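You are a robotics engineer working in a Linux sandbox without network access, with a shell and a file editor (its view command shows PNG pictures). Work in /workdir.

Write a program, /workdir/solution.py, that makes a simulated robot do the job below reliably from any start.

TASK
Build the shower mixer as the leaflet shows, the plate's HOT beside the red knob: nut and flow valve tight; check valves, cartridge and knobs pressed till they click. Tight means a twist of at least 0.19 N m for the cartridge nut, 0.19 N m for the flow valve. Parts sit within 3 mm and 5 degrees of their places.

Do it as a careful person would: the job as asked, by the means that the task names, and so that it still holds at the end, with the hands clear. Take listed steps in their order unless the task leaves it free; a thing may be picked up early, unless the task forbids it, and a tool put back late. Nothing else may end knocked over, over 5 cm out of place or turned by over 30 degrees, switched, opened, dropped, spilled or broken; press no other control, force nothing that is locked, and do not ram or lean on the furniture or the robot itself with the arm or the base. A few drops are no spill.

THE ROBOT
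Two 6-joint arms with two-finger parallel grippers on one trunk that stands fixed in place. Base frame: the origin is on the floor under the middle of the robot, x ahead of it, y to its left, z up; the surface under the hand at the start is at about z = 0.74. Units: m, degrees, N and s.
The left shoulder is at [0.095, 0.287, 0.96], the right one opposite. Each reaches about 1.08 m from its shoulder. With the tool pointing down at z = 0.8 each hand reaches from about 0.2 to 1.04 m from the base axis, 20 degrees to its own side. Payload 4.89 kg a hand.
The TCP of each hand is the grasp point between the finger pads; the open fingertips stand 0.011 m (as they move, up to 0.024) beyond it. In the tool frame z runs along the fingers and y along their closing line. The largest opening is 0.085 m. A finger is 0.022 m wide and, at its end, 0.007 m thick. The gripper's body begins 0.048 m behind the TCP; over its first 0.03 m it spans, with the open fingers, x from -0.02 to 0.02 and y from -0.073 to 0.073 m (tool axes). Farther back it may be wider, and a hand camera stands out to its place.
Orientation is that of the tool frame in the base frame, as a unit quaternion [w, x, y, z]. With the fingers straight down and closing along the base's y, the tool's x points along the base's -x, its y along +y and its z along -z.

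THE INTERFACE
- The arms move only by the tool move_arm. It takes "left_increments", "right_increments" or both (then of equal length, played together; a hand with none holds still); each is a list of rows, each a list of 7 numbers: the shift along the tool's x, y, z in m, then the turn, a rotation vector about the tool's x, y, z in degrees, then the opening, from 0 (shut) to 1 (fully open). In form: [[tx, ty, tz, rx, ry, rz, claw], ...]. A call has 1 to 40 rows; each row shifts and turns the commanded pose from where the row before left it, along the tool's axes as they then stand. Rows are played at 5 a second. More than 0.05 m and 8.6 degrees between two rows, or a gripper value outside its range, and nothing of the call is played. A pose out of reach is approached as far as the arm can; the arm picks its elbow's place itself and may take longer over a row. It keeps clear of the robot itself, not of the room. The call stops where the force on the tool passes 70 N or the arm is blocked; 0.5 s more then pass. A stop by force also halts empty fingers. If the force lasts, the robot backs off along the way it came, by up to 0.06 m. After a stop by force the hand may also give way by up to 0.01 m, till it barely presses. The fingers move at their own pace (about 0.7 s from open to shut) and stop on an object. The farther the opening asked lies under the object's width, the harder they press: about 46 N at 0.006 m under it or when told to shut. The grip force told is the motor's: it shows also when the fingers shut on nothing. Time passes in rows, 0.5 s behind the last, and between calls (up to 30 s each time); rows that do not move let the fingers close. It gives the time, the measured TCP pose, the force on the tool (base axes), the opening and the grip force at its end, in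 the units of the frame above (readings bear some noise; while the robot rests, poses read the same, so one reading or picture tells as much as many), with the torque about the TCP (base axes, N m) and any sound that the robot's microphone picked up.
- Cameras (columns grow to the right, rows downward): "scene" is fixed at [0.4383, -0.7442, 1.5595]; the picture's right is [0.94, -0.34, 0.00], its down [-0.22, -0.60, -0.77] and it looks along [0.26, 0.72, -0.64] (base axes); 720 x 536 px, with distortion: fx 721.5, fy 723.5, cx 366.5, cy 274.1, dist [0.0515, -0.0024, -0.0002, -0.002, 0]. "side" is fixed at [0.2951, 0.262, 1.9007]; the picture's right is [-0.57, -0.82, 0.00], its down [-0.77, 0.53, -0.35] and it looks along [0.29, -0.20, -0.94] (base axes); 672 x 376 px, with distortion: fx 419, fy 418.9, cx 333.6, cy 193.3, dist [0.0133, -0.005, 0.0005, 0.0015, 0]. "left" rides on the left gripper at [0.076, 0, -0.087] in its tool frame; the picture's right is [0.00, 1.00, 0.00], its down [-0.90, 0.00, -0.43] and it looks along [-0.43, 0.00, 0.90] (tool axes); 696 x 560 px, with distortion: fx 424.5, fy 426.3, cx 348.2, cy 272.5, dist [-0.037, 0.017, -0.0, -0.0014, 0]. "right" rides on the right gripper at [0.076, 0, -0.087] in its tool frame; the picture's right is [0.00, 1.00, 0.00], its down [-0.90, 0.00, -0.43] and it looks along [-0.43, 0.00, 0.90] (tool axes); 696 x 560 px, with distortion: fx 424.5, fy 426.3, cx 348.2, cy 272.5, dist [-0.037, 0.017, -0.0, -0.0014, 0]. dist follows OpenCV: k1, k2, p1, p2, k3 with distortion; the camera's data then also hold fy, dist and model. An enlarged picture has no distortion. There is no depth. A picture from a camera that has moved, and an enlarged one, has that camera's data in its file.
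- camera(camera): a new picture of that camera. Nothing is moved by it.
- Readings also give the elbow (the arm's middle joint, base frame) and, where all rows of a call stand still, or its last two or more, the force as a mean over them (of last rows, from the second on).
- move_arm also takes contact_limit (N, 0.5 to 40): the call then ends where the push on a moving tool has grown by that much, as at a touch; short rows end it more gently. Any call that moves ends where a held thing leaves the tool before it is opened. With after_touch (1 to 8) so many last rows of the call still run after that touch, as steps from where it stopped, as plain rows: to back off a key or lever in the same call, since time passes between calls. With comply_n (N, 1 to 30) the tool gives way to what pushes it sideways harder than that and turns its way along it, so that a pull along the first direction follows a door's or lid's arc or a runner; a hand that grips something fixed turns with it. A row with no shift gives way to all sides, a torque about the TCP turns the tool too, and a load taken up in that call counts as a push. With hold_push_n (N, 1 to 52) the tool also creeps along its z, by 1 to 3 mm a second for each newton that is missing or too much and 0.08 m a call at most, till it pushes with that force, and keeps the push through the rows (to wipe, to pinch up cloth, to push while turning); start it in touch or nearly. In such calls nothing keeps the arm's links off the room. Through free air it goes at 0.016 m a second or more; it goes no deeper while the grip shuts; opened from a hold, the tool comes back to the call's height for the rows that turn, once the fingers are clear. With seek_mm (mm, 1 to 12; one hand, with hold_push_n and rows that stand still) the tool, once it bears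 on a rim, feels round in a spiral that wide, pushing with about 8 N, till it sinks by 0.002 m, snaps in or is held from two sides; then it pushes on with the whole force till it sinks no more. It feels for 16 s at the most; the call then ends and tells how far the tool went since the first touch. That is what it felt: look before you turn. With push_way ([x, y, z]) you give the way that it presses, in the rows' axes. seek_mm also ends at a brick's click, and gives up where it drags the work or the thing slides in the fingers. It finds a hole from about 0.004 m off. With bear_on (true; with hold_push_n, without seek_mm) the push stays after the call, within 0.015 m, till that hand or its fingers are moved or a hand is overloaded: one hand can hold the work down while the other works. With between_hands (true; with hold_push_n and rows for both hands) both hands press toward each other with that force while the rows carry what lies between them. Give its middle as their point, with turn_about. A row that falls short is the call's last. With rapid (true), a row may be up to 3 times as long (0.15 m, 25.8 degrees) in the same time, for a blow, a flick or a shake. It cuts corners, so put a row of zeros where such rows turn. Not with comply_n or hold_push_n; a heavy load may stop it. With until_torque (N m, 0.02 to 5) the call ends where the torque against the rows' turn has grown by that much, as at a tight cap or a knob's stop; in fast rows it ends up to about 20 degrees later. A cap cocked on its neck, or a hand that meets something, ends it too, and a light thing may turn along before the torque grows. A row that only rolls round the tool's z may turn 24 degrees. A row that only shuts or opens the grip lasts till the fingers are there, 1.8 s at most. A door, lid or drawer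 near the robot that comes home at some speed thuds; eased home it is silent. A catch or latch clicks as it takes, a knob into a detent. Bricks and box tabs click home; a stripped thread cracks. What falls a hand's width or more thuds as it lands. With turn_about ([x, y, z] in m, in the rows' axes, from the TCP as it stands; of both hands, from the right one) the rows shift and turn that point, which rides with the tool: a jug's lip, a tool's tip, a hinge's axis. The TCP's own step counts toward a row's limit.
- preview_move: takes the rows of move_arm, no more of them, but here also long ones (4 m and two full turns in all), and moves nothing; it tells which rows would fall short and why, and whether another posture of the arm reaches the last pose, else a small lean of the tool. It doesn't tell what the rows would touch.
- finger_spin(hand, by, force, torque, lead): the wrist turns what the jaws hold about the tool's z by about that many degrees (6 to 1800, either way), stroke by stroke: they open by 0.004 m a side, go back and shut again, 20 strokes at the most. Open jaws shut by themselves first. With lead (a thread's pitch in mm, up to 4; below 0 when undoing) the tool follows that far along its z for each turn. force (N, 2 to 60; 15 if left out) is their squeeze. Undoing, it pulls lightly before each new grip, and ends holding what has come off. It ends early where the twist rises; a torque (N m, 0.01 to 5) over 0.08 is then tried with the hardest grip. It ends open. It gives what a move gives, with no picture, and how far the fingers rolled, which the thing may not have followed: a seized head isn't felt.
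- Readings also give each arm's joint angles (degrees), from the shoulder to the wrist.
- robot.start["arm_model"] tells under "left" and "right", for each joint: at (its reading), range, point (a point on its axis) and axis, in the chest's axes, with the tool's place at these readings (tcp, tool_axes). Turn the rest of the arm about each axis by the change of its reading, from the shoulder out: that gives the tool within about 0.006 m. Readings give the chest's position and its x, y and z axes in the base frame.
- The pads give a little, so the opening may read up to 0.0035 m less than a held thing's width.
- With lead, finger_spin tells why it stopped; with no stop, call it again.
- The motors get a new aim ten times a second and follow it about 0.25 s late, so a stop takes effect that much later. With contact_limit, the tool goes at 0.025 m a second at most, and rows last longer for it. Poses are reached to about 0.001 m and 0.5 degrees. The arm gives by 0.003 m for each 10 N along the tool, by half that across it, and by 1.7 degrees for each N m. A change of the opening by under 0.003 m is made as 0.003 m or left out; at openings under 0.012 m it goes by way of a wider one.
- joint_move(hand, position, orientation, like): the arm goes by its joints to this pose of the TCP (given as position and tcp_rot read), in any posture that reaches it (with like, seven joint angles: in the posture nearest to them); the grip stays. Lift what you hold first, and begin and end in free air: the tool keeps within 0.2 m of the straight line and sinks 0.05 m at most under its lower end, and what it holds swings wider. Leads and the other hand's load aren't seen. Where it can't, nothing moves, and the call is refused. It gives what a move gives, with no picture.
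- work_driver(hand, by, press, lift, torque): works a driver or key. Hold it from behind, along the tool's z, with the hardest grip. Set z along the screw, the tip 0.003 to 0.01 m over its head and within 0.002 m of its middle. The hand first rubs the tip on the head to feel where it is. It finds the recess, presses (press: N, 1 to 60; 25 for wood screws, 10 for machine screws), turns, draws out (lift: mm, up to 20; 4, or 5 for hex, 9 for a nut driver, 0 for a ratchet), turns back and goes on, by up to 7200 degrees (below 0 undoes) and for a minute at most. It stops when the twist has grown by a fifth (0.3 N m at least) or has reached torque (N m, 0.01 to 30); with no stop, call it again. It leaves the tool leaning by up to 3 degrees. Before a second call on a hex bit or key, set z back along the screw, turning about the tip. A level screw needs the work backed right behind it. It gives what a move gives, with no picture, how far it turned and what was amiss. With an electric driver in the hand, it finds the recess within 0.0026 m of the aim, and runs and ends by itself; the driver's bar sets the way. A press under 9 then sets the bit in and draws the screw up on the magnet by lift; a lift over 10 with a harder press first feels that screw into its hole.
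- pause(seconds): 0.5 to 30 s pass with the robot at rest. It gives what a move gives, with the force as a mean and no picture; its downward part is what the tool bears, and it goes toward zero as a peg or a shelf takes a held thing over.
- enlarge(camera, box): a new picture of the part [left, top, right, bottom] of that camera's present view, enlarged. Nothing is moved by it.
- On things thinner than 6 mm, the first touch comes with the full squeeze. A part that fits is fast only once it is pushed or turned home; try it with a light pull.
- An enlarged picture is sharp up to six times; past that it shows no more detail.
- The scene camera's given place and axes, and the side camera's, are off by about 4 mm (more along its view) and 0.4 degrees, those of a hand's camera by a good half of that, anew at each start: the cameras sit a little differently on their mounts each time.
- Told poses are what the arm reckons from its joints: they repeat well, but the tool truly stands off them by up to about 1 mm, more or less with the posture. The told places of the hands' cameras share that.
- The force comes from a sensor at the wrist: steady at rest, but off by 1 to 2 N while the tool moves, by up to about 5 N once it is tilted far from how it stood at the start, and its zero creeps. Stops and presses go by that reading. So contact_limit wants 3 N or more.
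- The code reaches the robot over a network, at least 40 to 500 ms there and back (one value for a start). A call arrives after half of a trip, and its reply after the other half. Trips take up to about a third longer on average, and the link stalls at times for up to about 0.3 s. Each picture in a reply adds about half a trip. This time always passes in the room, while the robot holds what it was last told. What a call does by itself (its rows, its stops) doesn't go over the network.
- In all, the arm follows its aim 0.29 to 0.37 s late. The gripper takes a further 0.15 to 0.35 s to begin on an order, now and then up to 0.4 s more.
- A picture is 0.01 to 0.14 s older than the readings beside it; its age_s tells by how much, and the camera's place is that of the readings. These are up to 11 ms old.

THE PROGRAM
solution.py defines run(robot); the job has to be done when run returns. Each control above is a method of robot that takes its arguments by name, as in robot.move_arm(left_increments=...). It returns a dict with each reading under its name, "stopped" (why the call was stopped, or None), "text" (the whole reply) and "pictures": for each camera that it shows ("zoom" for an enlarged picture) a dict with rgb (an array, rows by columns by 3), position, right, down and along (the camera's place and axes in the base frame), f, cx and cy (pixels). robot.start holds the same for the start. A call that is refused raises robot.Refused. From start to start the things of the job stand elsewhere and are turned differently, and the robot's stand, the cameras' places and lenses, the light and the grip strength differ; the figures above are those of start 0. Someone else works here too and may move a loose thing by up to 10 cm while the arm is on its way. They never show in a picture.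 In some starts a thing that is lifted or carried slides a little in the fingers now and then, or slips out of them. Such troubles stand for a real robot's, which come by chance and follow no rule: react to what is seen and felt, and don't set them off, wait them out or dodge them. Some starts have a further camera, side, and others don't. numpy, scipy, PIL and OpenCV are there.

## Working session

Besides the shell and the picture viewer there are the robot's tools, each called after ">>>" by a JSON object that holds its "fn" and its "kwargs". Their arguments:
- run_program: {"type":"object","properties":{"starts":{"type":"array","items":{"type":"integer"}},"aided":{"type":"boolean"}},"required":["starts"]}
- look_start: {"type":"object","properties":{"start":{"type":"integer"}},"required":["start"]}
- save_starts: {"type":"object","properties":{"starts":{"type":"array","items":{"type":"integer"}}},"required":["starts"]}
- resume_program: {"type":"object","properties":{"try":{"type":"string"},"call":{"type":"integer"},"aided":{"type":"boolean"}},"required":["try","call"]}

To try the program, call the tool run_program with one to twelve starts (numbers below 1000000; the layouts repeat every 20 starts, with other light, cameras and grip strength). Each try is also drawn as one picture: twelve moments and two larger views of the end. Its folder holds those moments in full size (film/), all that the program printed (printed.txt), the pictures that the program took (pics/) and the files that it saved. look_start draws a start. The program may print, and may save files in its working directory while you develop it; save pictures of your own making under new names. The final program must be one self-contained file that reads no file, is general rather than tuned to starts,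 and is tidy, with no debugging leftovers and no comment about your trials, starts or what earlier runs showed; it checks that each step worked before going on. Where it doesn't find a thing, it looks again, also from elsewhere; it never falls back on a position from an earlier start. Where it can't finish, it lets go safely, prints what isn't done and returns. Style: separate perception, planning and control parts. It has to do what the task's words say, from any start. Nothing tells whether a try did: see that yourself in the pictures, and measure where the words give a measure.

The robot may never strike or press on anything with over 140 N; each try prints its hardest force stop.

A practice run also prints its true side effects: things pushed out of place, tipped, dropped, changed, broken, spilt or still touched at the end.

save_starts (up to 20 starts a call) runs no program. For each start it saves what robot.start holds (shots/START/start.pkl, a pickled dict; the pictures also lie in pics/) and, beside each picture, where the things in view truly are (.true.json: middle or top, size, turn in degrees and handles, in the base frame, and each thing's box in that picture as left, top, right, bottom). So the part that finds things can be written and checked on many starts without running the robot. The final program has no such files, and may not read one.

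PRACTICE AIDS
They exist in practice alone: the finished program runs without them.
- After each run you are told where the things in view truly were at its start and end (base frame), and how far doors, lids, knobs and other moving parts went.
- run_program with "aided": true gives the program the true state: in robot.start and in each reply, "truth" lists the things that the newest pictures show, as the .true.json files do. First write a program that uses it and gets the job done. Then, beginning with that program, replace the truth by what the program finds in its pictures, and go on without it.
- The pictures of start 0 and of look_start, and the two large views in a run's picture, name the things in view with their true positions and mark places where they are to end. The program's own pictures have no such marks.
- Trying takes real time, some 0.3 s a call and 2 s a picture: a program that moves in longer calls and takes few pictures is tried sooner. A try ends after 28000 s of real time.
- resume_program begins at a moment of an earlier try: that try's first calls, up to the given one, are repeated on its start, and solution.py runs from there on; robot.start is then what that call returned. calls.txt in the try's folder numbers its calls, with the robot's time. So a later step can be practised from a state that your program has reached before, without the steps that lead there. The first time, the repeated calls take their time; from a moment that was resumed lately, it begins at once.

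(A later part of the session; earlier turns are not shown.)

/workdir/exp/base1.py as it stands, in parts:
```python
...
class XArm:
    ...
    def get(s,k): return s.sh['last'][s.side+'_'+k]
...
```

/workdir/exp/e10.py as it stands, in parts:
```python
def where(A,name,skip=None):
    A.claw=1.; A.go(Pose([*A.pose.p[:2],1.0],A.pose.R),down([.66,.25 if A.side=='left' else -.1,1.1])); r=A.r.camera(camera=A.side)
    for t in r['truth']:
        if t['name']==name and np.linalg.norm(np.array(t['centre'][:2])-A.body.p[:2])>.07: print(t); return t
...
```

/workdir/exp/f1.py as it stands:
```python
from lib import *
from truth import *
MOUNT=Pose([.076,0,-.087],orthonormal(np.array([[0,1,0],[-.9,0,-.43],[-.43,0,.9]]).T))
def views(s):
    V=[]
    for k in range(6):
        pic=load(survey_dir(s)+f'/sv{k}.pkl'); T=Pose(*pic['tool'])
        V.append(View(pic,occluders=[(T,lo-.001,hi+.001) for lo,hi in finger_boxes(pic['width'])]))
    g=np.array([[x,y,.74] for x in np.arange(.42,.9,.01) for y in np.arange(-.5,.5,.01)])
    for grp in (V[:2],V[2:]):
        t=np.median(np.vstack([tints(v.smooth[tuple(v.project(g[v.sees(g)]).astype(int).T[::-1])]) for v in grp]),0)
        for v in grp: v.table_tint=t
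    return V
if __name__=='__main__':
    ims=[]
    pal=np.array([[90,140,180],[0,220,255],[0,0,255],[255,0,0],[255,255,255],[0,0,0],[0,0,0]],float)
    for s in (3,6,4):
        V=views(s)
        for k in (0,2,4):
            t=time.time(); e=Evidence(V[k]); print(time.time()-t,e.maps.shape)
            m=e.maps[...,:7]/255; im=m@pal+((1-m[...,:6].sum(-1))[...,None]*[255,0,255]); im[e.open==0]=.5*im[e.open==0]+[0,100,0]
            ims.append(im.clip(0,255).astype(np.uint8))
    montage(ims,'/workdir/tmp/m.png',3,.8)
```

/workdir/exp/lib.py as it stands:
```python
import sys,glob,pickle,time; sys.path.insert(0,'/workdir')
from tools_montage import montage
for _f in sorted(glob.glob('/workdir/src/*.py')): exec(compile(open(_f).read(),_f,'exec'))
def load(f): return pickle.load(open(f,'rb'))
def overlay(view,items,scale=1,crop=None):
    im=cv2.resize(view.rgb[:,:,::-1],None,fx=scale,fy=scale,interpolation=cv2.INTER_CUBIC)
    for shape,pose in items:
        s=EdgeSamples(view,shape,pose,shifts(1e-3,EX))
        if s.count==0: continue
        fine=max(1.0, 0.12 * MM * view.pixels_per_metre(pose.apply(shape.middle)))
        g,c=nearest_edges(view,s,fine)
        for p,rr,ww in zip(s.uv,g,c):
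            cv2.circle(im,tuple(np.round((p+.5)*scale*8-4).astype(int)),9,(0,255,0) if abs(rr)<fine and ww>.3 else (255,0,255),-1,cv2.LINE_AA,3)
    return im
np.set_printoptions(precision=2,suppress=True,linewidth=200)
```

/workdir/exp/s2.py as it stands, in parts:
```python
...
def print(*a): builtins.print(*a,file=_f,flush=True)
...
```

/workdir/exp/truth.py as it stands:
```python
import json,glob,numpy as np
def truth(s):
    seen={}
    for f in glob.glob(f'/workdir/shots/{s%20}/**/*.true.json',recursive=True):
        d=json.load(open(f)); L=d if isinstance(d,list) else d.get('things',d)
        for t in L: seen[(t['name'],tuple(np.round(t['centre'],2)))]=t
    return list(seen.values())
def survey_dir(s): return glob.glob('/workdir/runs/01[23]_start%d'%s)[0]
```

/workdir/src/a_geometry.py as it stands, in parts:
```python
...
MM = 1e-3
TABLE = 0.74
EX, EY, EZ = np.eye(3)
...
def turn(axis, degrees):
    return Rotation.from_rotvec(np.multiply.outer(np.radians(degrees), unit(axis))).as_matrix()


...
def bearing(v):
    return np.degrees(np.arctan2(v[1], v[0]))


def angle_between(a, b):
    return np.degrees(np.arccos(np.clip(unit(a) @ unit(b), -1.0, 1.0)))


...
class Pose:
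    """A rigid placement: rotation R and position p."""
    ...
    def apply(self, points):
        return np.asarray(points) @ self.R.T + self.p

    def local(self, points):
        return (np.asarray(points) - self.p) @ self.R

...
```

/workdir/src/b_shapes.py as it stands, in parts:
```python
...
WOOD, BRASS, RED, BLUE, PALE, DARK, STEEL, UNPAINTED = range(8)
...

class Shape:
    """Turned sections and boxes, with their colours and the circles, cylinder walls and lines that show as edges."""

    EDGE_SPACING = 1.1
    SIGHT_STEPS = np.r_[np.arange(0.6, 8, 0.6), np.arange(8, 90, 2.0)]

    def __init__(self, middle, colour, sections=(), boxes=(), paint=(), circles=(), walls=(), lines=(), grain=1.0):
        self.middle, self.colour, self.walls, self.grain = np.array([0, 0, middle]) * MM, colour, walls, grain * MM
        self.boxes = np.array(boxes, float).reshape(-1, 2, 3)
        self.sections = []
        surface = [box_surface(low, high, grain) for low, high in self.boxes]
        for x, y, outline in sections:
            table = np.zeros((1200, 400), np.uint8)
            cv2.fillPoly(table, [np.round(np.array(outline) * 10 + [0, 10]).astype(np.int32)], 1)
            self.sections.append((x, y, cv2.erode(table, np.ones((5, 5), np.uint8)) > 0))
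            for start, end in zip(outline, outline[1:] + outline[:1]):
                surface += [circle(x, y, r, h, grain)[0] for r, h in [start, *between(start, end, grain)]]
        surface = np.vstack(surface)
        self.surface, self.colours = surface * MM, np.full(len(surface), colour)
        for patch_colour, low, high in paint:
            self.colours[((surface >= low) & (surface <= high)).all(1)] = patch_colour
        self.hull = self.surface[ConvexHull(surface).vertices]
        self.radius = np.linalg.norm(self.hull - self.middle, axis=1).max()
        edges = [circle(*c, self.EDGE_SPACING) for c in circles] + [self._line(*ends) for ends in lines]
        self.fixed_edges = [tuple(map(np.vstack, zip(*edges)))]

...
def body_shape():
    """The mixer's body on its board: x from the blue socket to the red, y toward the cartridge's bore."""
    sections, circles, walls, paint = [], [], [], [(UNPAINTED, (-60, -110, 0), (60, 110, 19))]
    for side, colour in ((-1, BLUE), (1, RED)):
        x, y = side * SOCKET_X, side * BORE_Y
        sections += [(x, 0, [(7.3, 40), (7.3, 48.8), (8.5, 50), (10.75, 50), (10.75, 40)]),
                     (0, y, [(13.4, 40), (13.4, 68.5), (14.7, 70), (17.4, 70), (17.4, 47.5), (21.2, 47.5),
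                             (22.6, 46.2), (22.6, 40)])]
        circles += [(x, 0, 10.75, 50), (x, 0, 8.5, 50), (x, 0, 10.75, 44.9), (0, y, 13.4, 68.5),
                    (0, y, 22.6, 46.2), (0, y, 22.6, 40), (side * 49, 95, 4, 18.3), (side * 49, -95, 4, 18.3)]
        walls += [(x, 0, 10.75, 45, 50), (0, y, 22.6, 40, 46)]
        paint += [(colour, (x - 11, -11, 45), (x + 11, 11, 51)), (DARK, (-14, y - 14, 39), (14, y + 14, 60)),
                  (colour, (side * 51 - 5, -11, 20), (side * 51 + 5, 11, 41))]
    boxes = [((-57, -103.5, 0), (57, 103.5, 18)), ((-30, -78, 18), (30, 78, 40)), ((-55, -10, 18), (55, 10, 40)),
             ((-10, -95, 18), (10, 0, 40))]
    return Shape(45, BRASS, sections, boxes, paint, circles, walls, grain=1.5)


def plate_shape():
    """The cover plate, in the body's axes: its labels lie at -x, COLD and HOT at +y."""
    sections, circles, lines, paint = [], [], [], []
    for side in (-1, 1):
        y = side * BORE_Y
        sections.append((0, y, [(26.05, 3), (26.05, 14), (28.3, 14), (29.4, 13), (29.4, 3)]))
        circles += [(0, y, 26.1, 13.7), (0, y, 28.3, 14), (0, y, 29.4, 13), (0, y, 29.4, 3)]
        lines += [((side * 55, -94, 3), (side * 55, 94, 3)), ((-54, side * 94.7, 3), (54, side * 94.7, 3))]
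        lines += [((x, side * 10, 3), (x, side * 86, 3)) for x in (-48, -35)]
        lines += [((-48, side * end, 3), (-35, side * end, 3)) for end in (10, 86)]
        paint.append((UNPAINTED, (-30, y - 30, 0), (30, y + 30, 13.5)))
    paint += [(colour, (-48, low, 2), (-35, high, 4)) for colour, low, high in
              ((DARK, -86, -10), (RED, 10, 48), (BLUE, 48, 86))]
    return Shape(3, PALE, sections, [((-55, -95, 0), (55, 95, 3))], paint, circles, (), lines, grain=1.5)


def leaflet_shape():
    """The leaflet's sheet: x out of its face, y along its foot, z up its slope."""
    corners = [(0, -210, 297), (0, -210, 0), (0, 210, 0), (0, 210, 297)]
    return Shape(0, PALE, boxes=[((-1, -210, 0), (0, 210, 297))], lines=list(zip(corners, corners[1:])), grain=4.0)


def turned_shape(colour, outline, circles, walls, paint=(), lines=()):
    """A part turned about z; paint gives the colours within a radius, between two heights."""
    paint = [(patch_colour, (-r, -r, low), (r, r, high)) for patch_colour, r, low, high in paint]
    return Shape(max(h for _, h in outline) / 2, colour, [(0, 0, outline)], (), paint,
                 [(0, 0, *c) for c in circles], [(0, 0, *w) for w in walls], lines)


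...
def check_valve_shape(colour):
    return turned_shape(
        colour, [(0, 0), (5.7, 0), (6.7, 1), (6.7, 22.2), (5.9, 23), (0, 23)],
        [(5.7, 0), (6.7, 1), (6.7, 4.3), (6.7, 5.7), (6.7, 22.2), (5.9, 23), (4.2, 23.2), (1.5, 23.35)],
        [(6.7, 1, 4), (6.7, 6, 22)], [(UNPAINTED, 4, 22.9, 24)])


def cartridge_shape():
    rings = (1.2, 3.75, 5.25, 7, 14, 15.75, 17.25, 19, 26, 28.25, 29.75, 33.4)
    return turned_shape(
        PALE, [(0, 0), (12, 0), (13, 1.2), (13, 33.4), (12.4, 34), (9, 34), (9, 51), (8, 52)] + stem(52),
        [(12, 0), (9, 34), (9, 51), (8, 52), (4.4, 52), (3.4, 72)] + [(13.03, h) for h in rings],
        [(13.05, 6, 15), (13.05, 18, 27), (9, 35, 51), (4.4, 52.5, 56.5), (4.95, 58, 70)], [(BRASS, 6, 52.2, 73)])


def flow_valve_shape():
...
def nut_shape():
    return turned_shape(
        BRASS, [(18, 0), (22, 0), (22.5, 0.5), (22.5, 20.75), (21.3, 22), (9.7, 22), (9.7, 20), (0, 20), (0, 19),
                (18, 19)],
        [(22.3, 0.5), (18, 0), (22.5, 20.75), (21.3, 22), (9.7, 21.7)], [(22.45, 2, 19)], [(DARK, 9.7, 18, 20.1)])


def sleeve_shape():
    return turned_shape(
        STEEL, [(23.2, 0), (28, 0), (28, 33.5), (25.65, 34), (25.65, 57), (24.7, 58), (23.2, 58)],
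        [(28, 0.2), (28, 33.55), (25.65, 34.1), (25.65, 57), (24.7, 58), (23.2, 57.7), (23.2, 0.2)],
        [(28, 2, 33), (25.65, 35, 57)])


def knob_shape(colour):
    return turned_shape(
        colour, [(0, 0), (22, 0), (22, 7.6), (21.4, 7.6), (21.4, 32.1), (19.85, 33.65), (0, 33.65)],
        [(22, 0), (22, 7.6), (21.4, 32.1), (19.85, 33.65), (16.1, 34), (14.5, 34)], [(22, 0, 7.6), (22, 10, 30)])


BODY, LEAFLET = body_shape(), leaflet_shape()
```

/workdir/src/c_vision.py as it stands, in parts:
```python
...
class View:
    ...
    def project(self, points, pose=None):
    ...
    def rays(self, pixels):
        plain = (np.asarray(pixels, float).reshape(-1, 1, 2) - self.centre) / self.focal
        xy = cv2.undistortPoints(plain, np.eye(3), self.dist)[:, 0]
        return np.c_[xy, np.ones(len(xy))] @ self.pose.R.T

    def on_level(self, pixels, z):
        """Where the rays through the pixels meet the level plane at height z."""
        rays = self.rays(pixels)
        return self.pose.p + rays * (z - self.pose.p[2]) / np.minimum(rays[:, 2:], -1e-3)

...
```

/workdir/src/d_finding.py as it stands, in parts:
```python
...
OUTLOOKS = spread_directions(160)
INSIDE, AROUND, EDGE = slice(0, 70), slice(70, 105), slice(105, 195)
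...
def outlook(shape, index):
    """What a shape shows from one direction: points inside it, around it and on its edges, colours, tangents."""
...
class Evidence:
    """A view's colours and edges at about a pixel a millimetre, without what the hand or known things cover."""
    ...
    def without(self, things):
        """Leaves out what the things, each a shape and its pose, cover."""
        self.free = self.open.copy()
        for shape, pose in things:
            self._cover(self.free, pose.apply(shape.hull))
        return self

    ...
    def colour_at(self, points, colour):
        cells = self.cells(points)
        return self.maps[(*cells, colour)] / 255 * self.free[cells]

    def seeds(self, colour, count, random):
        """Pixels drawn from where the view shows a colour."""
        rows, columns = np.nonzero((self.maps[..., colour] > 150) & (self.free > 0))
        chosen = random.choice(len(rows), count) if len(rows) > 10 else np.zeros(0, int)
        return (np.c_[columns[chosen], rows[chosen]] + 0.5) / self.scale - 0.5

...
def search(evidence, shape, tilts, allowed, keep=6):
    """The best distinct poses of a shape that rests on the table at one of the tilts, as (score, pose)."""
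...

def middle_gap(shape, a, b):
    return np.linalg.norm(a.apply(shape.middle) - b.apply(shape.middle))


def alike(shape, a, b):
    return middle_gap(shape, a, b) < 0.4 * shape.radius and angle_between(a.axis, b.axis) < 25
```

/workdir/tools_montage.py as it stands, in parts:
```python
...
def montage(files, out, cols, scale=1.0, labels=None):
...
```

View /workdir/tmp/m.png

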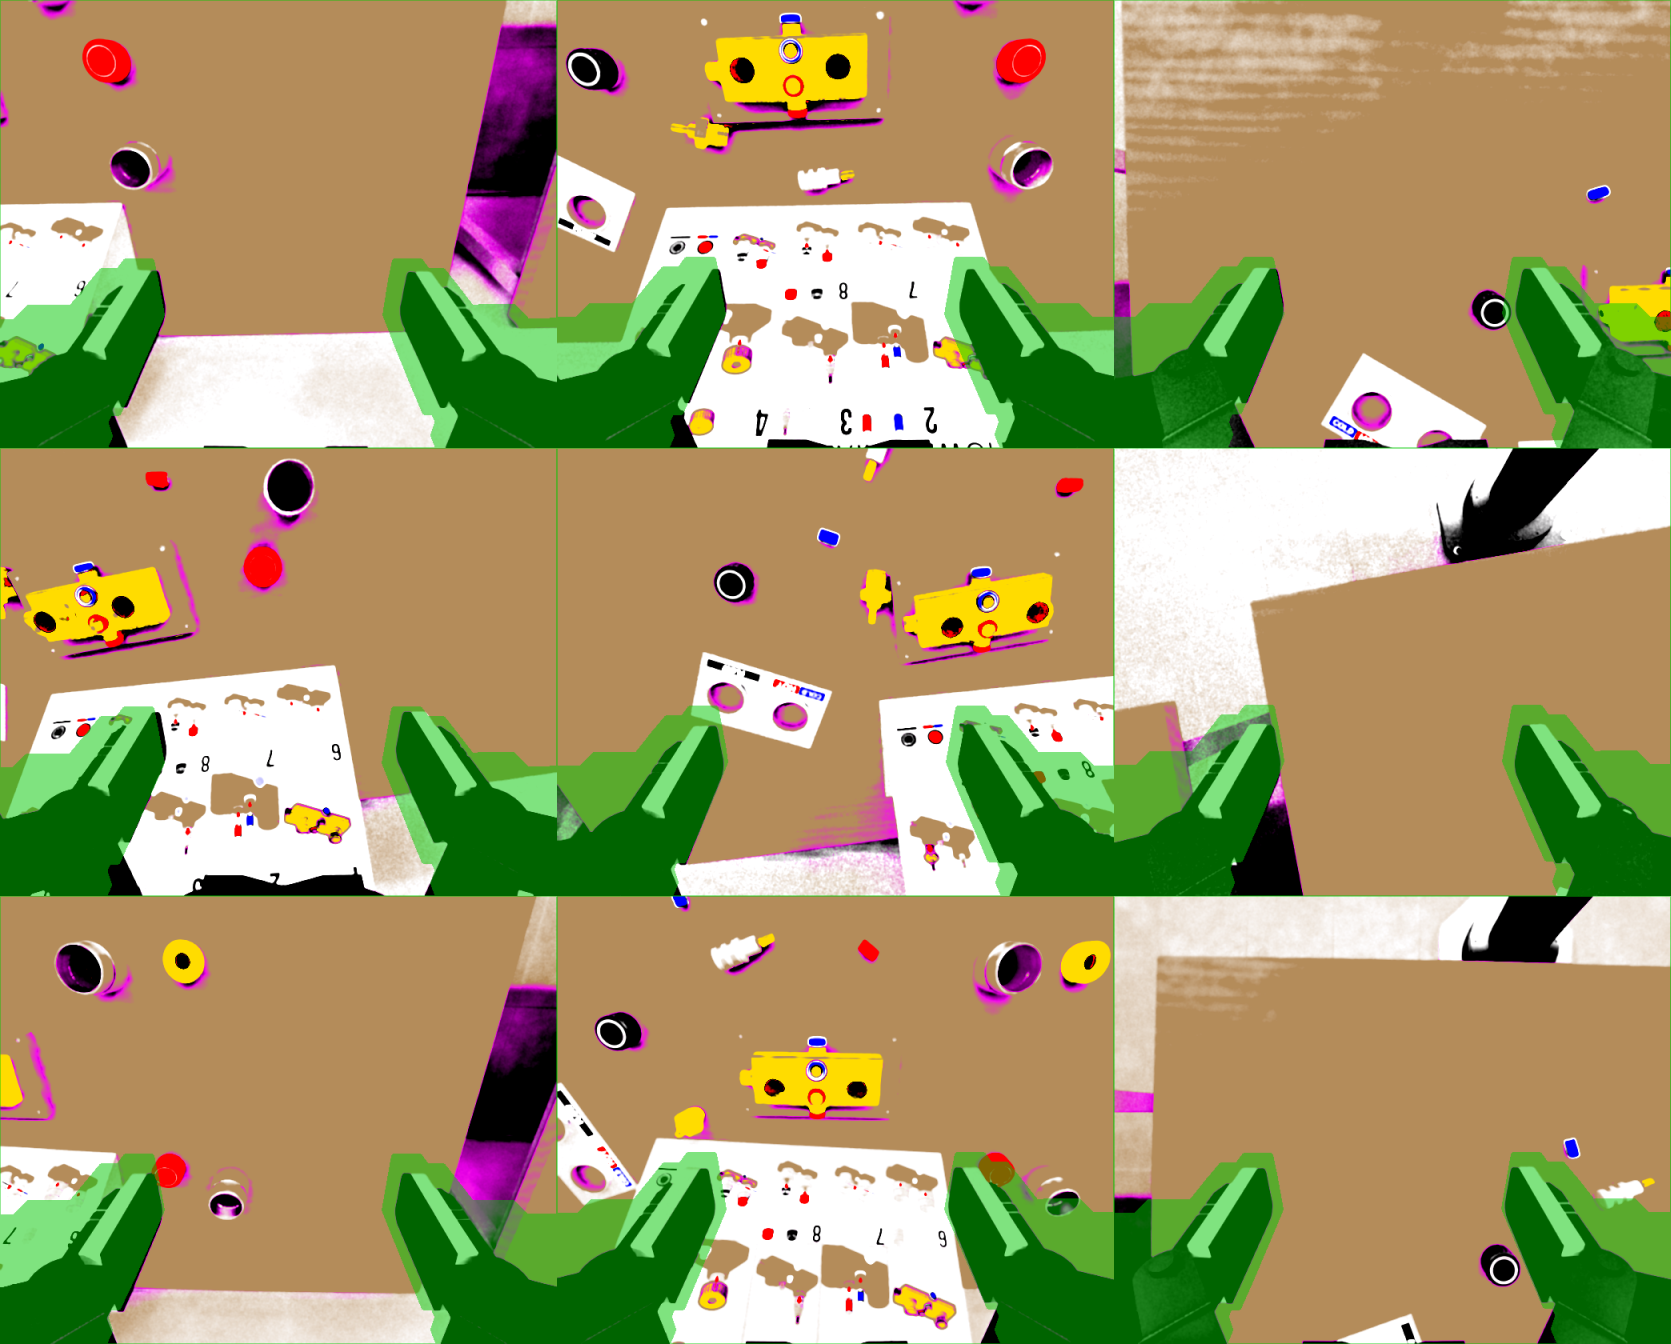

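```bash
cd /workdir; python3 - <<'EOF'
p='/workdir/src/b_shapes.py'; s=open(p).read()
s=s.replace('''class Shape:
''','''def block(low, high):
    return lambda points: ((points >= low) & (points <= high)).all(1)


def band(inner, outer, low, high, x=0.0, y=0.0):
    def covers(points):
        radius = np.hypot(points[:, 0] - x, points[:, 1] - y)
        return (radius >= inner) & (radius <= outer) & (points[:, 2] >= low) & (points[:, 2] <= high)
    return covers


class Shape:
''',1)
s=s.replace('''        for patch_colour, low, high in paint:
            self.colours[((surface >= low) & (surface <= high)).all(1)] = patch_colour
''','''        for patch_colour, covers in paint:
            self.colours[covers(surface)] = patch_colour
''')
s=s.replace("[(UNPAINTED, (-60, -110, 0), (60, 110, 19))]","[(UNPAINTED, block((-60, -110, 0), (60, 110, 19)))]")
s=s.replace('''        paint += [(colour, (x - 11, -11, 45), (x + 11, 11, 51)), (DARK, (-14, y - 14, 39), (14, y + 14, 60)),
                  (colour, (side * 51 - 5, -11, 20), (side * 51 + 5, 11, 41))]''','''        paint += [(colour, band(0, 11, 45, 51, x=x)), (DARK, band(0, 14, 39, 62, y=y)),
                  (colour, block((side * 51 - 5, -11, 20), (side * 51 + 5, 11, 41)))]''')
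s=s.replace("paint.append((UNPAINTED, (-30, y - 30, 0), (30, y + 30, 13.5)))","paint.append((UNPAINTED, band(0, 30, 0, 13.5, y=y)))")
s=s.replace("paint += [(colour, (-48, low, 2), (-35, high, 4)) for colour, low, high in","paint += [(colour, block((-48, low, 2), (-35, high, 4))) for colour, low, high in")
s=s.replace('''    """A part turned about z; paint gives the colours within a radius, between two heights."""
    paint = [(patch_colour, (-r, -r, low), (r, r, high)) for patch_colour, r, low, high in paint]
''','')
s=s.replace("[(UNPAINTED, 4, 22.9, 24)]","[(UNPAINTED, band(0, 4.2, 22.9, 24))]")
s=s.replace("(4.95, 58, 70)], [(BRASS, 6, 52.2, 73)])","(4.95, 58, 70)],\n        [(BRASS, band(0, 6, 52.2, 73))])")
s=s.replace("[(22.45, 2, 19)], [(DARK, 9.7, 18, 20.1)])","[(22.45, 2, 19)],\n        [(DARK, band(0, 9.6, 18, 20.1))])")
s=s.replace("[(28, 2, 33), (25.65, 35, 57)])","[(28, 2, 33), (25.65, 35, 57)], [(UNPAINTED, band(25, 29, 1, 57))])")
s=s.replace("BODY, LEAFLET = body_shape(), leaflet_shape()\n","""BODY, LEAFLET = body_shape(), leaflet_shape()
LEAFLET_LEAN = 27.0
LEAFLET_STAND = Shape(0, PALE, boxes=[((0, -210, 0), (200, 210, 2))], lines=[((0, -210, 0), (0, 210, 0))], grain=4.0)
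""")
s=s.replace('''"""The leaflet's sheet: x out of its face, y along its foot, z up its slope."""''','''"""The leaflet's sheet: x out of its back, y along its foot, z up its slope."""''')
s=s.replace("boxes=[((-1, -210, 0), (0, 210, 297))]","boxes=[((0, -210, 0), (1, 210, 297))]")
open(p,'w').write(s)
EOF
cd exp; cat > f2.py <<'EOF'
from f1 import *
KINDS=[('cover plate',plate_shape(),(0,)),('temperature knob',knob_shape(RED),(0,)),('flow knob',knob_shape(DARK),(0,)),('trim sleeve',sleeve_shape(),(0,)),('trim sleeve',None,(0,)),('cartridge nut',nut_shape(),(0,)),
 ('flow valve',flow_valve_shape(),(0,80)),('thermostat cartridge',cartridge_shape(),(0,90)),('red check valve',check_valve_shape(RED),(0,90)),('blue check valve',check_valve_shape(BLUE),(0,90))]
KINDS[4]=KINDS[3]
def table(E):
    xs,ys=np.arange(.2,1.3,.005),np.arange(-1.1,1.1,.005); g=np.stack([*np.meshgrid(xs,ys,indexing='ij'),np.full((len(xs),len(ys)),TABLE)],-1)
    wood=np.max([e.colour_at(g,WOOD) for e in E],0)
    lab,n=ndimage.label(ndimage.binary_opening(wood>.6,iterations=3)); big=lab==np.bincount(lab.ravel())[1:].argmax()+1
    eq=ConvexHull(g[big][:,:2]).equations
    im=np.dstack([wood*255]*3).astype(np.uint8); ins=(g[...,:2]@eq[:,:2].T+eq[:,2]).max(-1)<0; im[...,2]=np.where(ins,255,0)
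    return (lambda p,m=0:(p[:,:2]@eq[:,:2].T+eq[:,2]).max(1)<-m),im
ims=[]
for s in map(int,sys.argv[1:]):
    t0=time.time(); V=views(s); E=[Evidence(v) for v in V]; T=truth(s)
    on,im=table(E); ims.append(im); known=[]
    def best(shape,tilts,m=0):
        c=sorted([(sc,p,k) for k,e in enumerate(E) for sc,p in search(e.without(known),shape,tilts,lambda p:on(p,m))],key=lambda t:-t[0])
        other=[x[0] for x in c if middle_gap(shape,x[1],c[0][1])>.03]
        return c[0],(other[0] if other else 0)
    (sc,b,k),o=best(BODY,(0,)); known.append((BODY,b)); out=f'{s} body {b.p[:2]*1e3} {bearing(b.R[:,0]):.0f} {sc:.2f}/{o:.2f}'
    (sc,l,k),o=best(LEAFLET,(LEAFLET_LEAN,),.03); known+=[(LEAFLET,l),(LEAFLET_STAND,Pose(l.p,turn(EZ,bearing(l.R[:,0]))))]; out+=f' leaf {b.local(l.p)[:2]*1e3} {bearing(b.R.T@l.R[:,0]):.0f} {sc:.2f}/{o:.2f}\n   '
    for name,shape,tilts in KINDS:
        (sc,p,k),o=best(shape,tilts); known.append((shape,p)); m=p.apply(shape.middle)
        err=min(np.linalg.norm(m[:2]-t['centre'][:2]) for t in T if t['name']==name)
        tt=min((t for t in T if t['name']==name),key=lambda t:np.linalg.norm(m[:2]-t['centre'][:2]))['tilt']
        out+=f" {name.split()[-1][:4]} {sc:.2f}/{o:.2f}"+(f' ERR{err*1e3:.0f}' if err>.012 else '')+(' TILT' if abs(tt-angle_between(p.axis,EZ))>20 else '')
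    print(out,'t=%.0f'%(time.time()-t0),flush=True)
montage(ims,'/workdir/tmp/tab%s.png'%sys.argv[1],4)
EOF
(OMP_NUM_THREADS=1 python3 f2.py 0 1 2 3 4 5 6 7 8 9 > ../tmp/a.txt 2>&1 & OMP_NUM_THREADS=1 python3 f2.py 10 11 12 13 14 15 16 17 18 19 > ../tmp/b.txt 2>&1; wait); cat ../tmp/a.txt ../tmp/b.txt
```

```text
0 body [695.87 119.95] 8 0.90/0.40 leaf [ 129.34 -284.05] -131 0.94/0.91
    plat 0.38/0.38 ERR404 knob 0.95/0.36 knob 0.98/0.87 slee 0.89/0.73 slee 0.74/0.58 nut 1.04/0.47 valv 0.80/0.46 cart 0.93/0.56 valv 0.88/0.83 valv 0.65/0.44 ERR194 TILT t=12
1 body [ 807.5  -158.72] -8 0.80/0.35 leaf [ 259.55 -221.41] -140 0.94/0.81
    plat 0.46/0.39 ERR453 knob 0.93/0.34 knob 0.95/0.92 slee 0.78/0.63 slee 0.64/0.60 nut 0.92/0.00 valv 0.34/0.00 ERR473 TILT cart 0.53/0.50 ERR367 valv 0.92/0.73 valv 0.74/0.00 t=7
2 body [759.78  32.04] 10 0.86/0.36 leaf [ 209.04 -325.08] -180 1.06/0.99
    plat 0.38/0.38 ERR583 knob 0.97/0.31 knob 0.99/0.64 slee 0.87/0.86 slee 0.86/0.57 nut 0.97/0.48 valv 0.64/0.27 ERR18 TILT cart 0.83/0.66 valv 0.82/0.81 valv 0.86/0.42 t=8
3 body [643.26 -26.42] 1 0.81/0.36 leaf [ 174.99 -109.68] -143 0.97/0.96
    plat 0.51/0.42 knob 0.94/0.30 knob 0.78/0.61 slee 0.86/0.83 slee 0.84/0.54 nut 0.92/0.37 valv 0.50/0.27 ERR488 TILT cart 0.81/0.53 valv 0.81/0.81 ERR487 valv 0.81/0.36 t=7
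4 body [778.42  -3.13] -1 0.82/0.43 leaf [224.91 368.79] 170 1.00/0.85
    plat 0.84/0.48 knob 0.40/0.32 ERR356 knob 0.97/0.63 slee 0.90/0.56 slee 0.56/0.55 ERR509 nut 0.97/0.64 valv 0.85/0.33 cart 0.81/0.63 valv 0.83/0.70 valv 0.75/0.60 t=9
5 body [629.43   7.71] 0 0.83/0.31 leaf [213.78 222.11] 132 1.03/1.03
    plat 0.92/0.45 knob 0.33/0.32 ERR394 knob 0.89/0.74 slee 0.86/0.84 slee 0.83/0.53 nut 0.90/0.53 valv 0.75/0.00 cart 0.76/0.52 valv 0.81/0.79 valv 0.77/0.41 t=8
6 body [751.39 198.28] 11 0.82/0.42 leaf [302.94 -40.27] 141 0.86/0.85
    plat 0.87/0.42 knob 0.85/0.32 knob 0.93/0.77 slee 0.81/0.76 slee 0.77/0.56 nut 0.87/0.58 valv 0.72/0.55 cart 0.78/0.55 valv 0.88/0.00 valv 0.79/0.40 t=8
7 body [797.68  91.71] 2 0.85/0.32 leaf [210.42 231.57] 168 0.96/0.91
    plat 0.69/0.40 knob 0.41/0.38 ERR433 knob 0.98/0.74 slee 0.84/0.60 slee 0.60/0.54 ERR251 nut 0.96/0.53 valv 0.79/0.23 cart 0.80/0.59 valv 0.89/0.81 valv 0.84/0.00 t=7
8 body [695.14 -25.48] -3 0.83/0.40 leaf [280.97 -41.05] 160 0.86/0.86
    plat 0.83/0.46 knob 0.86/0.32 knob 0.91/0.57 slee 0.88/0.81 slee 0.81/0.51 nut 0.89/0.48 valv 0.76/0.33 cart 0.82/0.55 valv 0.85/0.15 valv 0.80/0.00 t=8
9 body [722.12  44.63] 9 0.81/0.31 leaf [ 192.75 -306.88] -159 1.07/0.89
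    plat 0.67/0.39 knob 0.98/0.27 knob 0.72/0.68 ERR613 slee 0.89/0.58 slee 0.58/0.58 nut 0.97/0.19 valv 0.46/0.41 ERR398 TILT cart 0.83/0.56 valv 0.80/0.79 ERR455 valv 0.81/0.00 t=7
10 body [722.86  39.  ] -0 0.81/0.33 leaf [70.39 56.02] 131 0.92/0.90
    plat 0.71/0.40 knob 0.38/0.38 ERR373 knob 0.95/0.63 slee 0.86/0.60 slee 0.60/0.56 ERR329 nut 0.94/0.55 valv 0.79/0.19 cart 0.77/0.59 valv 0.78/0.69 ERR508 valv 0.77/0.00 t=11
11 body [676.54  33.97] -1 0.79/0.32 leaf [ 160.14 -110.35] -142 0.98/0.95
    plat 0.52/0.44 knob 0.92/0.00 knob 0.91/0.83 slee 0.82/0.82 slee 0.83/0.53 nut 0.89/0.41 valv 0.44/0.42 ERR441 TILT cart 0.87/0.59 valv 0.77/0.76 valv 0.36/0.35 ERR302 t=8
12 body [807.01  76.89] -178 0.75/0.30 leaf [-169.51  292.14] 45 0.90/0.87
    plat 0.38/0.33 ERR590 knob 0.87/0.28 knob 0.84/0.73 slee 0.82/0.77 slee 0.78/0.57 nut 0.94/0.49 valv 0.80/0.33 cart 0.87/0.64 valv 0.85/0.83 valv 0.77/0.00 t=8
13 body [787.78 -66.9 ] -10 0.86/0.40 leaf [ 292.  -198.4] -166 0.92/0.87
    plat 0.83/0.41 knob 0.94/0.28 knob 0.93/0.70 slee 0.91/0.87 slee 0.87/0.55 nut 0.94/0.48 valv 0.78/0.53 cart 0.77/0.55 valv 0.85/0.42 valv 0.84/0.75 t=8
14 body [802.63  62.45] -4 0.83/0.42 leaf [ 184.17 -126.23] 138 0.83/0.80
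    plat 0.83/0.45 knob 0.94/0.30 knob 0.96/0.62 slee 0.88/0.85 slee 0.85/0.55 nut 0.87/0.60 valv 0.85/0.00 cart 0.46/0.44 ERR265 valv 0.86/0.00 valv 0.49/0.30 t=8
15 body [660.26   9.17] 4 0.81/0.30 leaf [ 300.36 -112.51] 152 0.97/0.90
    plat 0.88/0.44 knob 0.96/0.31 knob 0.89/0.60 slee 0.87/0.74 slee 0.75/0.53 nut 0.94/0.47 valv 0.78/0.36 cart 0.81/0.52 valv 0.77/0.49 valv 0.80/0.00 t=8
16 body [796.83 197.39] 7 0.86/0.36 leaf [235.23  95.32] 148 0.92/0.89
    plat 0.82/0.46 knob 0.99/0.32 knob 0.95/0.62 slee 0.96/0.89 slee 0.87/0.61 nut 0.97/0.58 valv 0.78/0.35 cart 0.90/0.60 valv 0.88/0.00 valv 0.74/0.00 t=8
17 body [ 798.28 -174.86] -11 0.78/0.38 leaf [201.25 -91.11] -153 1.01/0.77
    plat 0.50/0.37 knob 0.91/0.34 knob 0.96/0.57 slee 0.90/0.81 slee 0.81/0.49 nut 0.94/0.55 valv 0.76/0.28 cart 0.79/0.55 valv 0.83/0.81 valv 0.76/0.00 t=7
18 body [651.46 -44.36] -3 0.87/0.49 leaf [222.72 307.95] 140 1.00/0.98
    plat 0.89/0.42 knob 0.81/0.32 knob 0.88/0.77 slee 0.78/0.57 slee 0.57/0.53 ERR290 nut 0.95/0.63 valv 0.79/0.33 cart 0.78/0.58 valv 0.82/0.82 valv 0.80/0.26 t=9
19 body [733.94  91.7 ] 12 0.83/0.24 leaf [247.64 217.51] 139 0.93/0.87
    plat 0.86/0.42 knob 0.84/0.46 knob 0.97/0.88 slee 0.75/0.75 slee 0.75/0.59 nut 0.99/0.57 valv 0.86/0.34 cart 0.82/0.56 valv 0.79/0.78 ERR336 valv 0.85/0.38 t=7
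```

```bash
cd /workdir; python3 - <<'EOF'
p='/workdir/src/d_finding.py'; s=open(p).read()
a=s.index('    def seeds(self'); b=s.index('def middle_gap')
s=s[:a]+'''    def seeds(self, colour, random):
        """Pixels drawn from where the view shows a colour."""
        rows, columns = np.nonzero((self.maps[..., colour] > 150) & (self.free > 0))
        chosen = random.choice(len(rows), 10000) if len(rows) > 10 else np.zeros(0, int)
        return (np.c_[columns[chosen], rows[chosen]] + 0.5) / self.scale - 0.5

    def tally(self, shape, middles, rotations):
        """For many poses of a shape: the support for its inside, surroundings and edges, and their share in sight."""
        camera = self.view.pose
        eyes = np.einsum("nji,nj->ni", rotations, camera.p - middles)
        used, which = np.unique((eyes @ OUTLOOKS.T).argmax(1), return_inverse=True)
        points, colours, tangents = (np.array(a)[which] for a in zip(*(outlook(shape, k) for k in used)))
        points = points @ rotations.transpose(0, 2, 1) + middles[:, None]
        at, along = camera.local(points[:, EDGE]), tangents @ (camera.R.T @ rotations).transpose(0, 2, 1)
        along = along[..., :2] * at[..., 2:] - at[..., :2] * along[..., 2:]
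        across = np.round(np.arctan2(-along[..., 0], along[..., 1]) / np.pi * self.DIRECTIONS).astype(int)
        channels = np.hstack([colours, np.full((len(middles), AROUND.stop - AROUND.start), shape.colour),
                              self.COLOURS + across % self.DIRECTIONS])
        cells = self.cells(points)
        free = self.free[cells]
        values = self.maps[(*cells, channels)] / 255 * free
        return np.array([[a[:, part].mean(1) for part in (INSIDE, AROUND, EDGE)] for a in (values, free)])


def match(evidence, shape, middles, rotations):
    """How well the views together bear out each of many poses of a shape: about 0.8 for a true one."""
    total = np.zeros((2, 3, len(middles)))
    for one in evidence:
        margin = shape.radius * one.view.focal[0] / np.maximum(one.view.pose.local(middles)[:, 2:], 0.05)
        near = (np.abs(one.view.project(middles) - one.view.size / 2) < one.view.size / 2 + margin).all(1)
        if near.any():
            total[..., near] += one.tally(shape, middles[near], rotations[near])
    inside, around, edge = total[0] / (total[1] + 0.04)
    return (0.5 * inside - 0.4 * around + edge) * np.minimum(total[1].mean(0) / 0.8, 1)


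def search(evidence, shape, tilts, allowed, keep=6):
    """The best distinct poses of a shape that rests on the table at one of the tilts, as (score, pose)."""
    random = np.random.default_rng(0)
    stances = turn(EY, np.array(tilts, float))
    levels = TABLE - ((shape.hull - shape.middle) @ stances[:, 2].T).min(0)

    def scores(xy, yaw, stance):
        middles = np.c_[xy, levels[stance]]
        return np.where(allowed(middles), match(evidence, shape, middles, turn(EZ, yaw) @ stances[stance]), -1)

    seeds = np.vstack([one.view.on_level(one.seeds(shape.colour, random), levels.mean()) for one in evidence])
    seeds[:, :2] += random.normal(0, 0.3 * shape.radius, (len(seeds), 2))
    seeds = random.permutation(seeds[allowed(seeds)])
    _, patch, crowd = np.unique(np.round(seeds[:, :2] / shape.radius), axis=0, return_inverse=True, return_counts=True)
    xy = seeds[random.uniform(size=len(seeds)) * crowd[patch.ravel()] < 120 * len(tilts)][:3000 * len(tilts), :2]
    if len(xy) == 0:
        return []
    stance, yaw = random.integers(len(tilts), size=len(xy)), random.uniform(0, 360, len(xy))
    score = scores(xy, yaw, stance)
    rank, counts = np.zeros(len(xy)), {}
    for k in np.argsort(-score):
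        group = (*np.round(xy[k] / (2 * shape.radius)), stance[k], yaw[k] // 120)
        rank[k] = counts[group] = counts.get(group, 0) + 1
    chosen = np.argsort(0.05 * rank - score)[:64]
    for step in np.geomspace(0.25 * shape.radius, 0.5 * MM, 13):
        xy, yaw, stance = (np.repeat(a[chosen], 12, 0) for a in (xy, yaw, stance))
        trial = np.arange(len(xy)) % 12
        change = random.normal(0, step, (len(xy), 3)) * (trial > 1)[:, None]
        xy, yaw = xy + change[:, :2], yaw + np.degrees(1.5 * change[:, 2] / shape.radius) + 180 * (trial == 1)
        score = scores(xy, yaw, stance)
        chosen = np.arange(0, len(xy), 12) + score.reshape(-1, 12).argmax(1)
        chosen = chosen[np.argsort(-score[chosen])][:max(20, int(0.88 * len(chosen)))]
    found = []
    for k in chosen:
        pose = Pose([*xy[k], levels[stance[k]]], turn(EZ, yaw[k]) @ stances[stance[k]]) @ Pose(-shape.middle)
        if not any(alike(shape, pose, other) for _, other in found):
            found.append((score[k], pose))
    return found[:keep]


'''+s[b:]
open(p,'w').write(s)
p='/workdir/src/c_vision.py'; s=open(p).read()
s=s.replace('''        plain = (np.asarray(pixels, float).reshape(-1, 1, 2) - self.centre) / self.focal
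        xy = cv2.undistortPoints(plain, np.eye(3), self.dist)[:, 0]
''','''        plain = (np.asarray(pixels, float).reshape(-1, 1, 2) - self.centre) / self.focal
        xy = cv2.undistortPoints(plain, np.eye(3), self.dist)[:, 0] if len(plain) else np.zeros((0, 2))
''')
open(p,'w').write(s)
p='/workdir/src/b_shapes.py'; s=open(p).read()
s=s.replace("[(22, 0, 7.6), (22, 10, 30)])","[(22, 0, 7.6), (22, 10, 30)],\n        [(PALE if colour == DARK else UNPAINTED, band(14.7, 16.0, 33, 35))])")
s=s.replace("[(UNPAINTED, band(25, 29, 1, 57))]","[(UNPAINTED, band(25, 29, 1, 57)), (PALE, band(23.5, 25, 57.9, 59))]")
open(p,'w').write(s)
p='/workdir/exp/f2.py'; s=open(p).read()
s=s.replace("c=sorted([(sc,p,k) for k,e in enumerate(E) for sc,p in search(e.without(known),shape,tilts,lambda p:on(p,m))],key=lambda t:-t[0])","c=[(sc,p,0) for sc,p in search([e.without(known) for e in E],shape,tilts,lambda p:on(p,m))] or [(0,Pose(),0)]")
open(p,'w').write(s)
EOF
cd exp; (OMP_NUM_THREADS=1 python3 f2.py 0 1 2 3 4 5 6 7 8 9 > ../tmp/a.txt 2>&1 & OMP_NUM_THREADS=1 python3 f2.py 10 11 12 13 14 15 16 17 18 19 > ../tmp/b.txt 2>&1; wait); cat ../tmp/a.txt ../tmp/b.txt
```

```text
0 body [696.53 120.42] 8 0.74/0.34 leaf [174.    -6.56] -1 0.93/0.80
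    plat 0.89/0.43 knob 0.91/0.00 knob 0.88/0.65 slee 0.71/0.63 slee 0.63/0.47 nut 0.79/0.00 valv 0.75/0.00 cart 0.88/0.55 valv 0.60/0.00 valv 0.73/0.00 t=11
1 body [ 807.47 -158.94] -8 0.69/0.43 leaf [185.55 -35.74] -1 0.83/0.81
    plat 0.71/0.45 knob 0.87/0.00 knob 0.87/0.75 slee 0.67/0.62 slee 0.60/0.51 nut 0.79/0.00 valv 0.52/0.00 cart 0.66/0.62 valv 0.60/0.00 valv 0.68/0.00 t=7
2 body [760.32  31.91] 10 0.83/0.34 leaf [169.69 103.39] -6 1.04/0.83
    plat 0.93/0.43 knob 0.96/0.00 knob 0.94/0.42 slee 0.76/0.75 slee 0.73/0.49 nut 0.89/0.52 valv 0.76/0.00 cart 0.84/0.54 valv 0.82/0.00 valv 0.80/0.00 t=8
3 body [644.02 -26.15] 2 0.82/0.34 leaf [ 299.1  -540.61] 115 0.92/0.70
    plat 0.90/0.68 knob 0.92/0.00 knob 0.94/0.42 slee 0.76/0.69 slee 0.70/0.56 nut 0.88/0.44 valv 0.69/0.58 cart 0.78/0.49 valv 0.81/0.00 valv 0.77/0.00 t=8
4 body [778.39  -2.75] -2 0.79/0.32 leaf [115.82  26.54] -2 1.03/0.80
    plat 0.81/0.43 knob 0.94/0.00 knob 0.93/0.44 slee 0.84/0.77 slee 0.76/0.58 nut 0.89/0.00 valv 0.81/0.00 cart 0.75/0.54 valv 0.81/0.00 valv 0.74/0.00 t=7
5 body [629.98   7.68] 1 0.78/0.37 leaf [164.33  47.2 ] 3 0.91/0.81
    plat 0.83/0.35 knob 0.79/0.00 knob 0.85/0.58 slee 0.71/0.63 slee 0.62/0.49 nut 0.69/0.00 valv 0.67/0.00 cart 0.75/0.47 valv 0.58/0.00 valv 0.68/0.00 t=7
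6 body [751.12 198.73] 10 0.65/0.36 leaf [290.26  16.14] 176 0.92/0.80
    plat 0.85/0.42 knob 0.83/0.00 knob 0.93/0.60 slee 0.79/0.59 slee 0.62/0.58 nut 0.86/0.00 valv 0.68/0.00 cart 0.71/0.52 valv 0.62/0.00 valv 0.78/0.00 t=7
7 body [797.6   91.34] 2 0.79/0.00 leaf [182.35  25.54] -3 0.98/0.85
    plat 0.83/0.39 knob 0.87/0.00 knob 0.96/0.57 slee 0.70/0.69 slee 0.70/0.50 nut 0.88/0.48 valv 0.78/0.00 cart 0.69/0.39 valv 0.74/0.00 valv 0.75/0.00 t=7
8 body [693.43 -24.46] -2 0.73/0.34 leaf [193.33  57.65] 2 0.96/0.77
    plat 0.80/0.51 knob 0.83/0.00 knob 0.79/0.45 slee 0.67/0.59 slee 0.57/0.54 nut 0.66/0.00 valv 0.59/0.44 cart 0.69/0.48 valv 0.64/0.00 valv 0.72/0.00 t=7
9 body [721.82  44.64] -172 0.76/0.28 leaf [-151.03   54.75] -178 0.82/0.80
    plat 0.80/0.41 knob 0.86/0.00 knob 0.89/0.50 slee 0.68/0.68 slee 0.69/0.56 nut 0.71/0.54 valv 0.76/0.00 cart 0.70/0.63 valv 0.76/0.00 valv 0.72/0.00 t=8
10 body [722.96  38.53] -0 0.79/0.33 leaf [196.74  75.51] -1 1.04/0.79
    plat 0.76/0.36 knob 0.94/0.00 knob 0.91/0.44 slee 0.80/0.72 slee 0.74/0.49 nut 0.89/0.00 valv 0.72/0.00 cart 0.77/0.51 valv 0.78/0.00 valv 0.70/0.00 t=11
11 body [679.29  34.28] -2 0.70/0.30 leaf [327.21 158.96] -168 0.89/0.74
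    plat 0.83/0.47 knob 0.84/0.00 knob 0.85/0.56 slee 0.76/0.60 slee 0.63/0.56 nut 0.64/0.00 valv 0.58/0.46 cart 0.74/0.55 valv 0.78/0.00 valv 0.67/0.00 t=8
12 body [807.79  77.65] 179 0.56/0.33 leaf [-235.05  265.57] 16 0.88/0.79
    plat 0.64/0.53 knob 0.76/0.00 knob 0.82/0.50 slee 0.61/0.57 slee 0.55/0.53 nut 0.72/0.00 valv 0.55/0.49 TILT cart 0.72/0.58 valv 0.84/0.74 ERR640 valv 0.57/0.00 t=8
13 body [787.21 -66.35] -11 0.71/0.33 leaf [ 294.2  -196.03] -162 0.92/0.89
    plat 0.80/0.38 knob 0.86/0.00 knob 0.77/0.42 slee 0.79/0.78 slee 0.79/0.54 nut 0.82/0.00 valv 0.65/0.53 cart 0.67/0.49 valv 0.71/0.00 valv 0.75/0.71 ERR623 TILT t=8
14 body [802.38  62.48] -4 0.83/0.37 leaf [129.96 -58.9 ] -6 0.91/0.82
    plat 0.87/0.43 knob 0.95/0.00 knob 0.93/0.40 slee 0.74/0.73 slee 0.74/0.58 nut 0.82/0.00 valv 0.86/0.00 cart 0.86/0.61 valv 0.77/0.00 valv 0.78/0.00 t=8
15 body [659.92   8.84] 4 0.81/0.32 leaf [207.45 -27.74] 1 0.80/0.74
    plat 0.86/0.38 knob 0.83/0.00 knob 0.91/0.42 slee 0.63/0.57 slee 0.56/0.51 nut 0.76/0.00 valv 0.71/0.00 cart 0.79/0.52 valv 0.77/0.00 valv 0.72/0.00 t=7
16 body [796.91 198.08] 7 0.75/0.43 leaf [ 213.84 -530.7 ] 141 0.88/0.86
    plat 0.78/0.45 knob 0.82/0.00 knob 0.99/0.44 slee 0.82/0.79 slee 0.79/0.60 nut 0.95/0.00 valv 0.76/0.00 cart 0.88/0.55 valv 0.79/0.78 ERR486 valv 0.70/0.00 t=7
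17 body [ 798.74 -177.1 ] -11 0.75/0.41 leaf [165.63 113.09] 3 1.02/0.98
    plat 0.85/0.44 knob 0.91/0.00 knob 0.90/0.39 slee 0.76/0.69 slee 0.71/0.41 nut 0.80/0.00 valv 0.76/0.00 cart 0.78/0.51 valv 0.77/0.00 valv 0.70/0.00 t=7
18 body [651.   -44.53] -3 0.86/0.00 leaf [107.38 104.85] -2 0.76/0.75
    plat 0.86/0.45 knob 0.96/0.00 knob 0.86/0.46 slee 0.77/0.75 slee 0.75/0.49 nut 0.93/0.00 valv 0.73/0.00 cart 0.78/0.58 valv 0.80/0.00 valv 0.76/0.00 t=7
19 body [734.87  91.84] 12 0.77/0.34 leaf [329.06 192.65] 155 0.82/0.75
    plat 0.84/0.47 knob 0.92/0.00 knob 0.90/0.71 slee 0.75/0.68 slee 0.67/0.49 nut 0.84/0.00 valv 0.81/0.00 cart 0.79/0.51 valv 0.81/0.72 ERR335 valv 0.77/0.00 t=7
```

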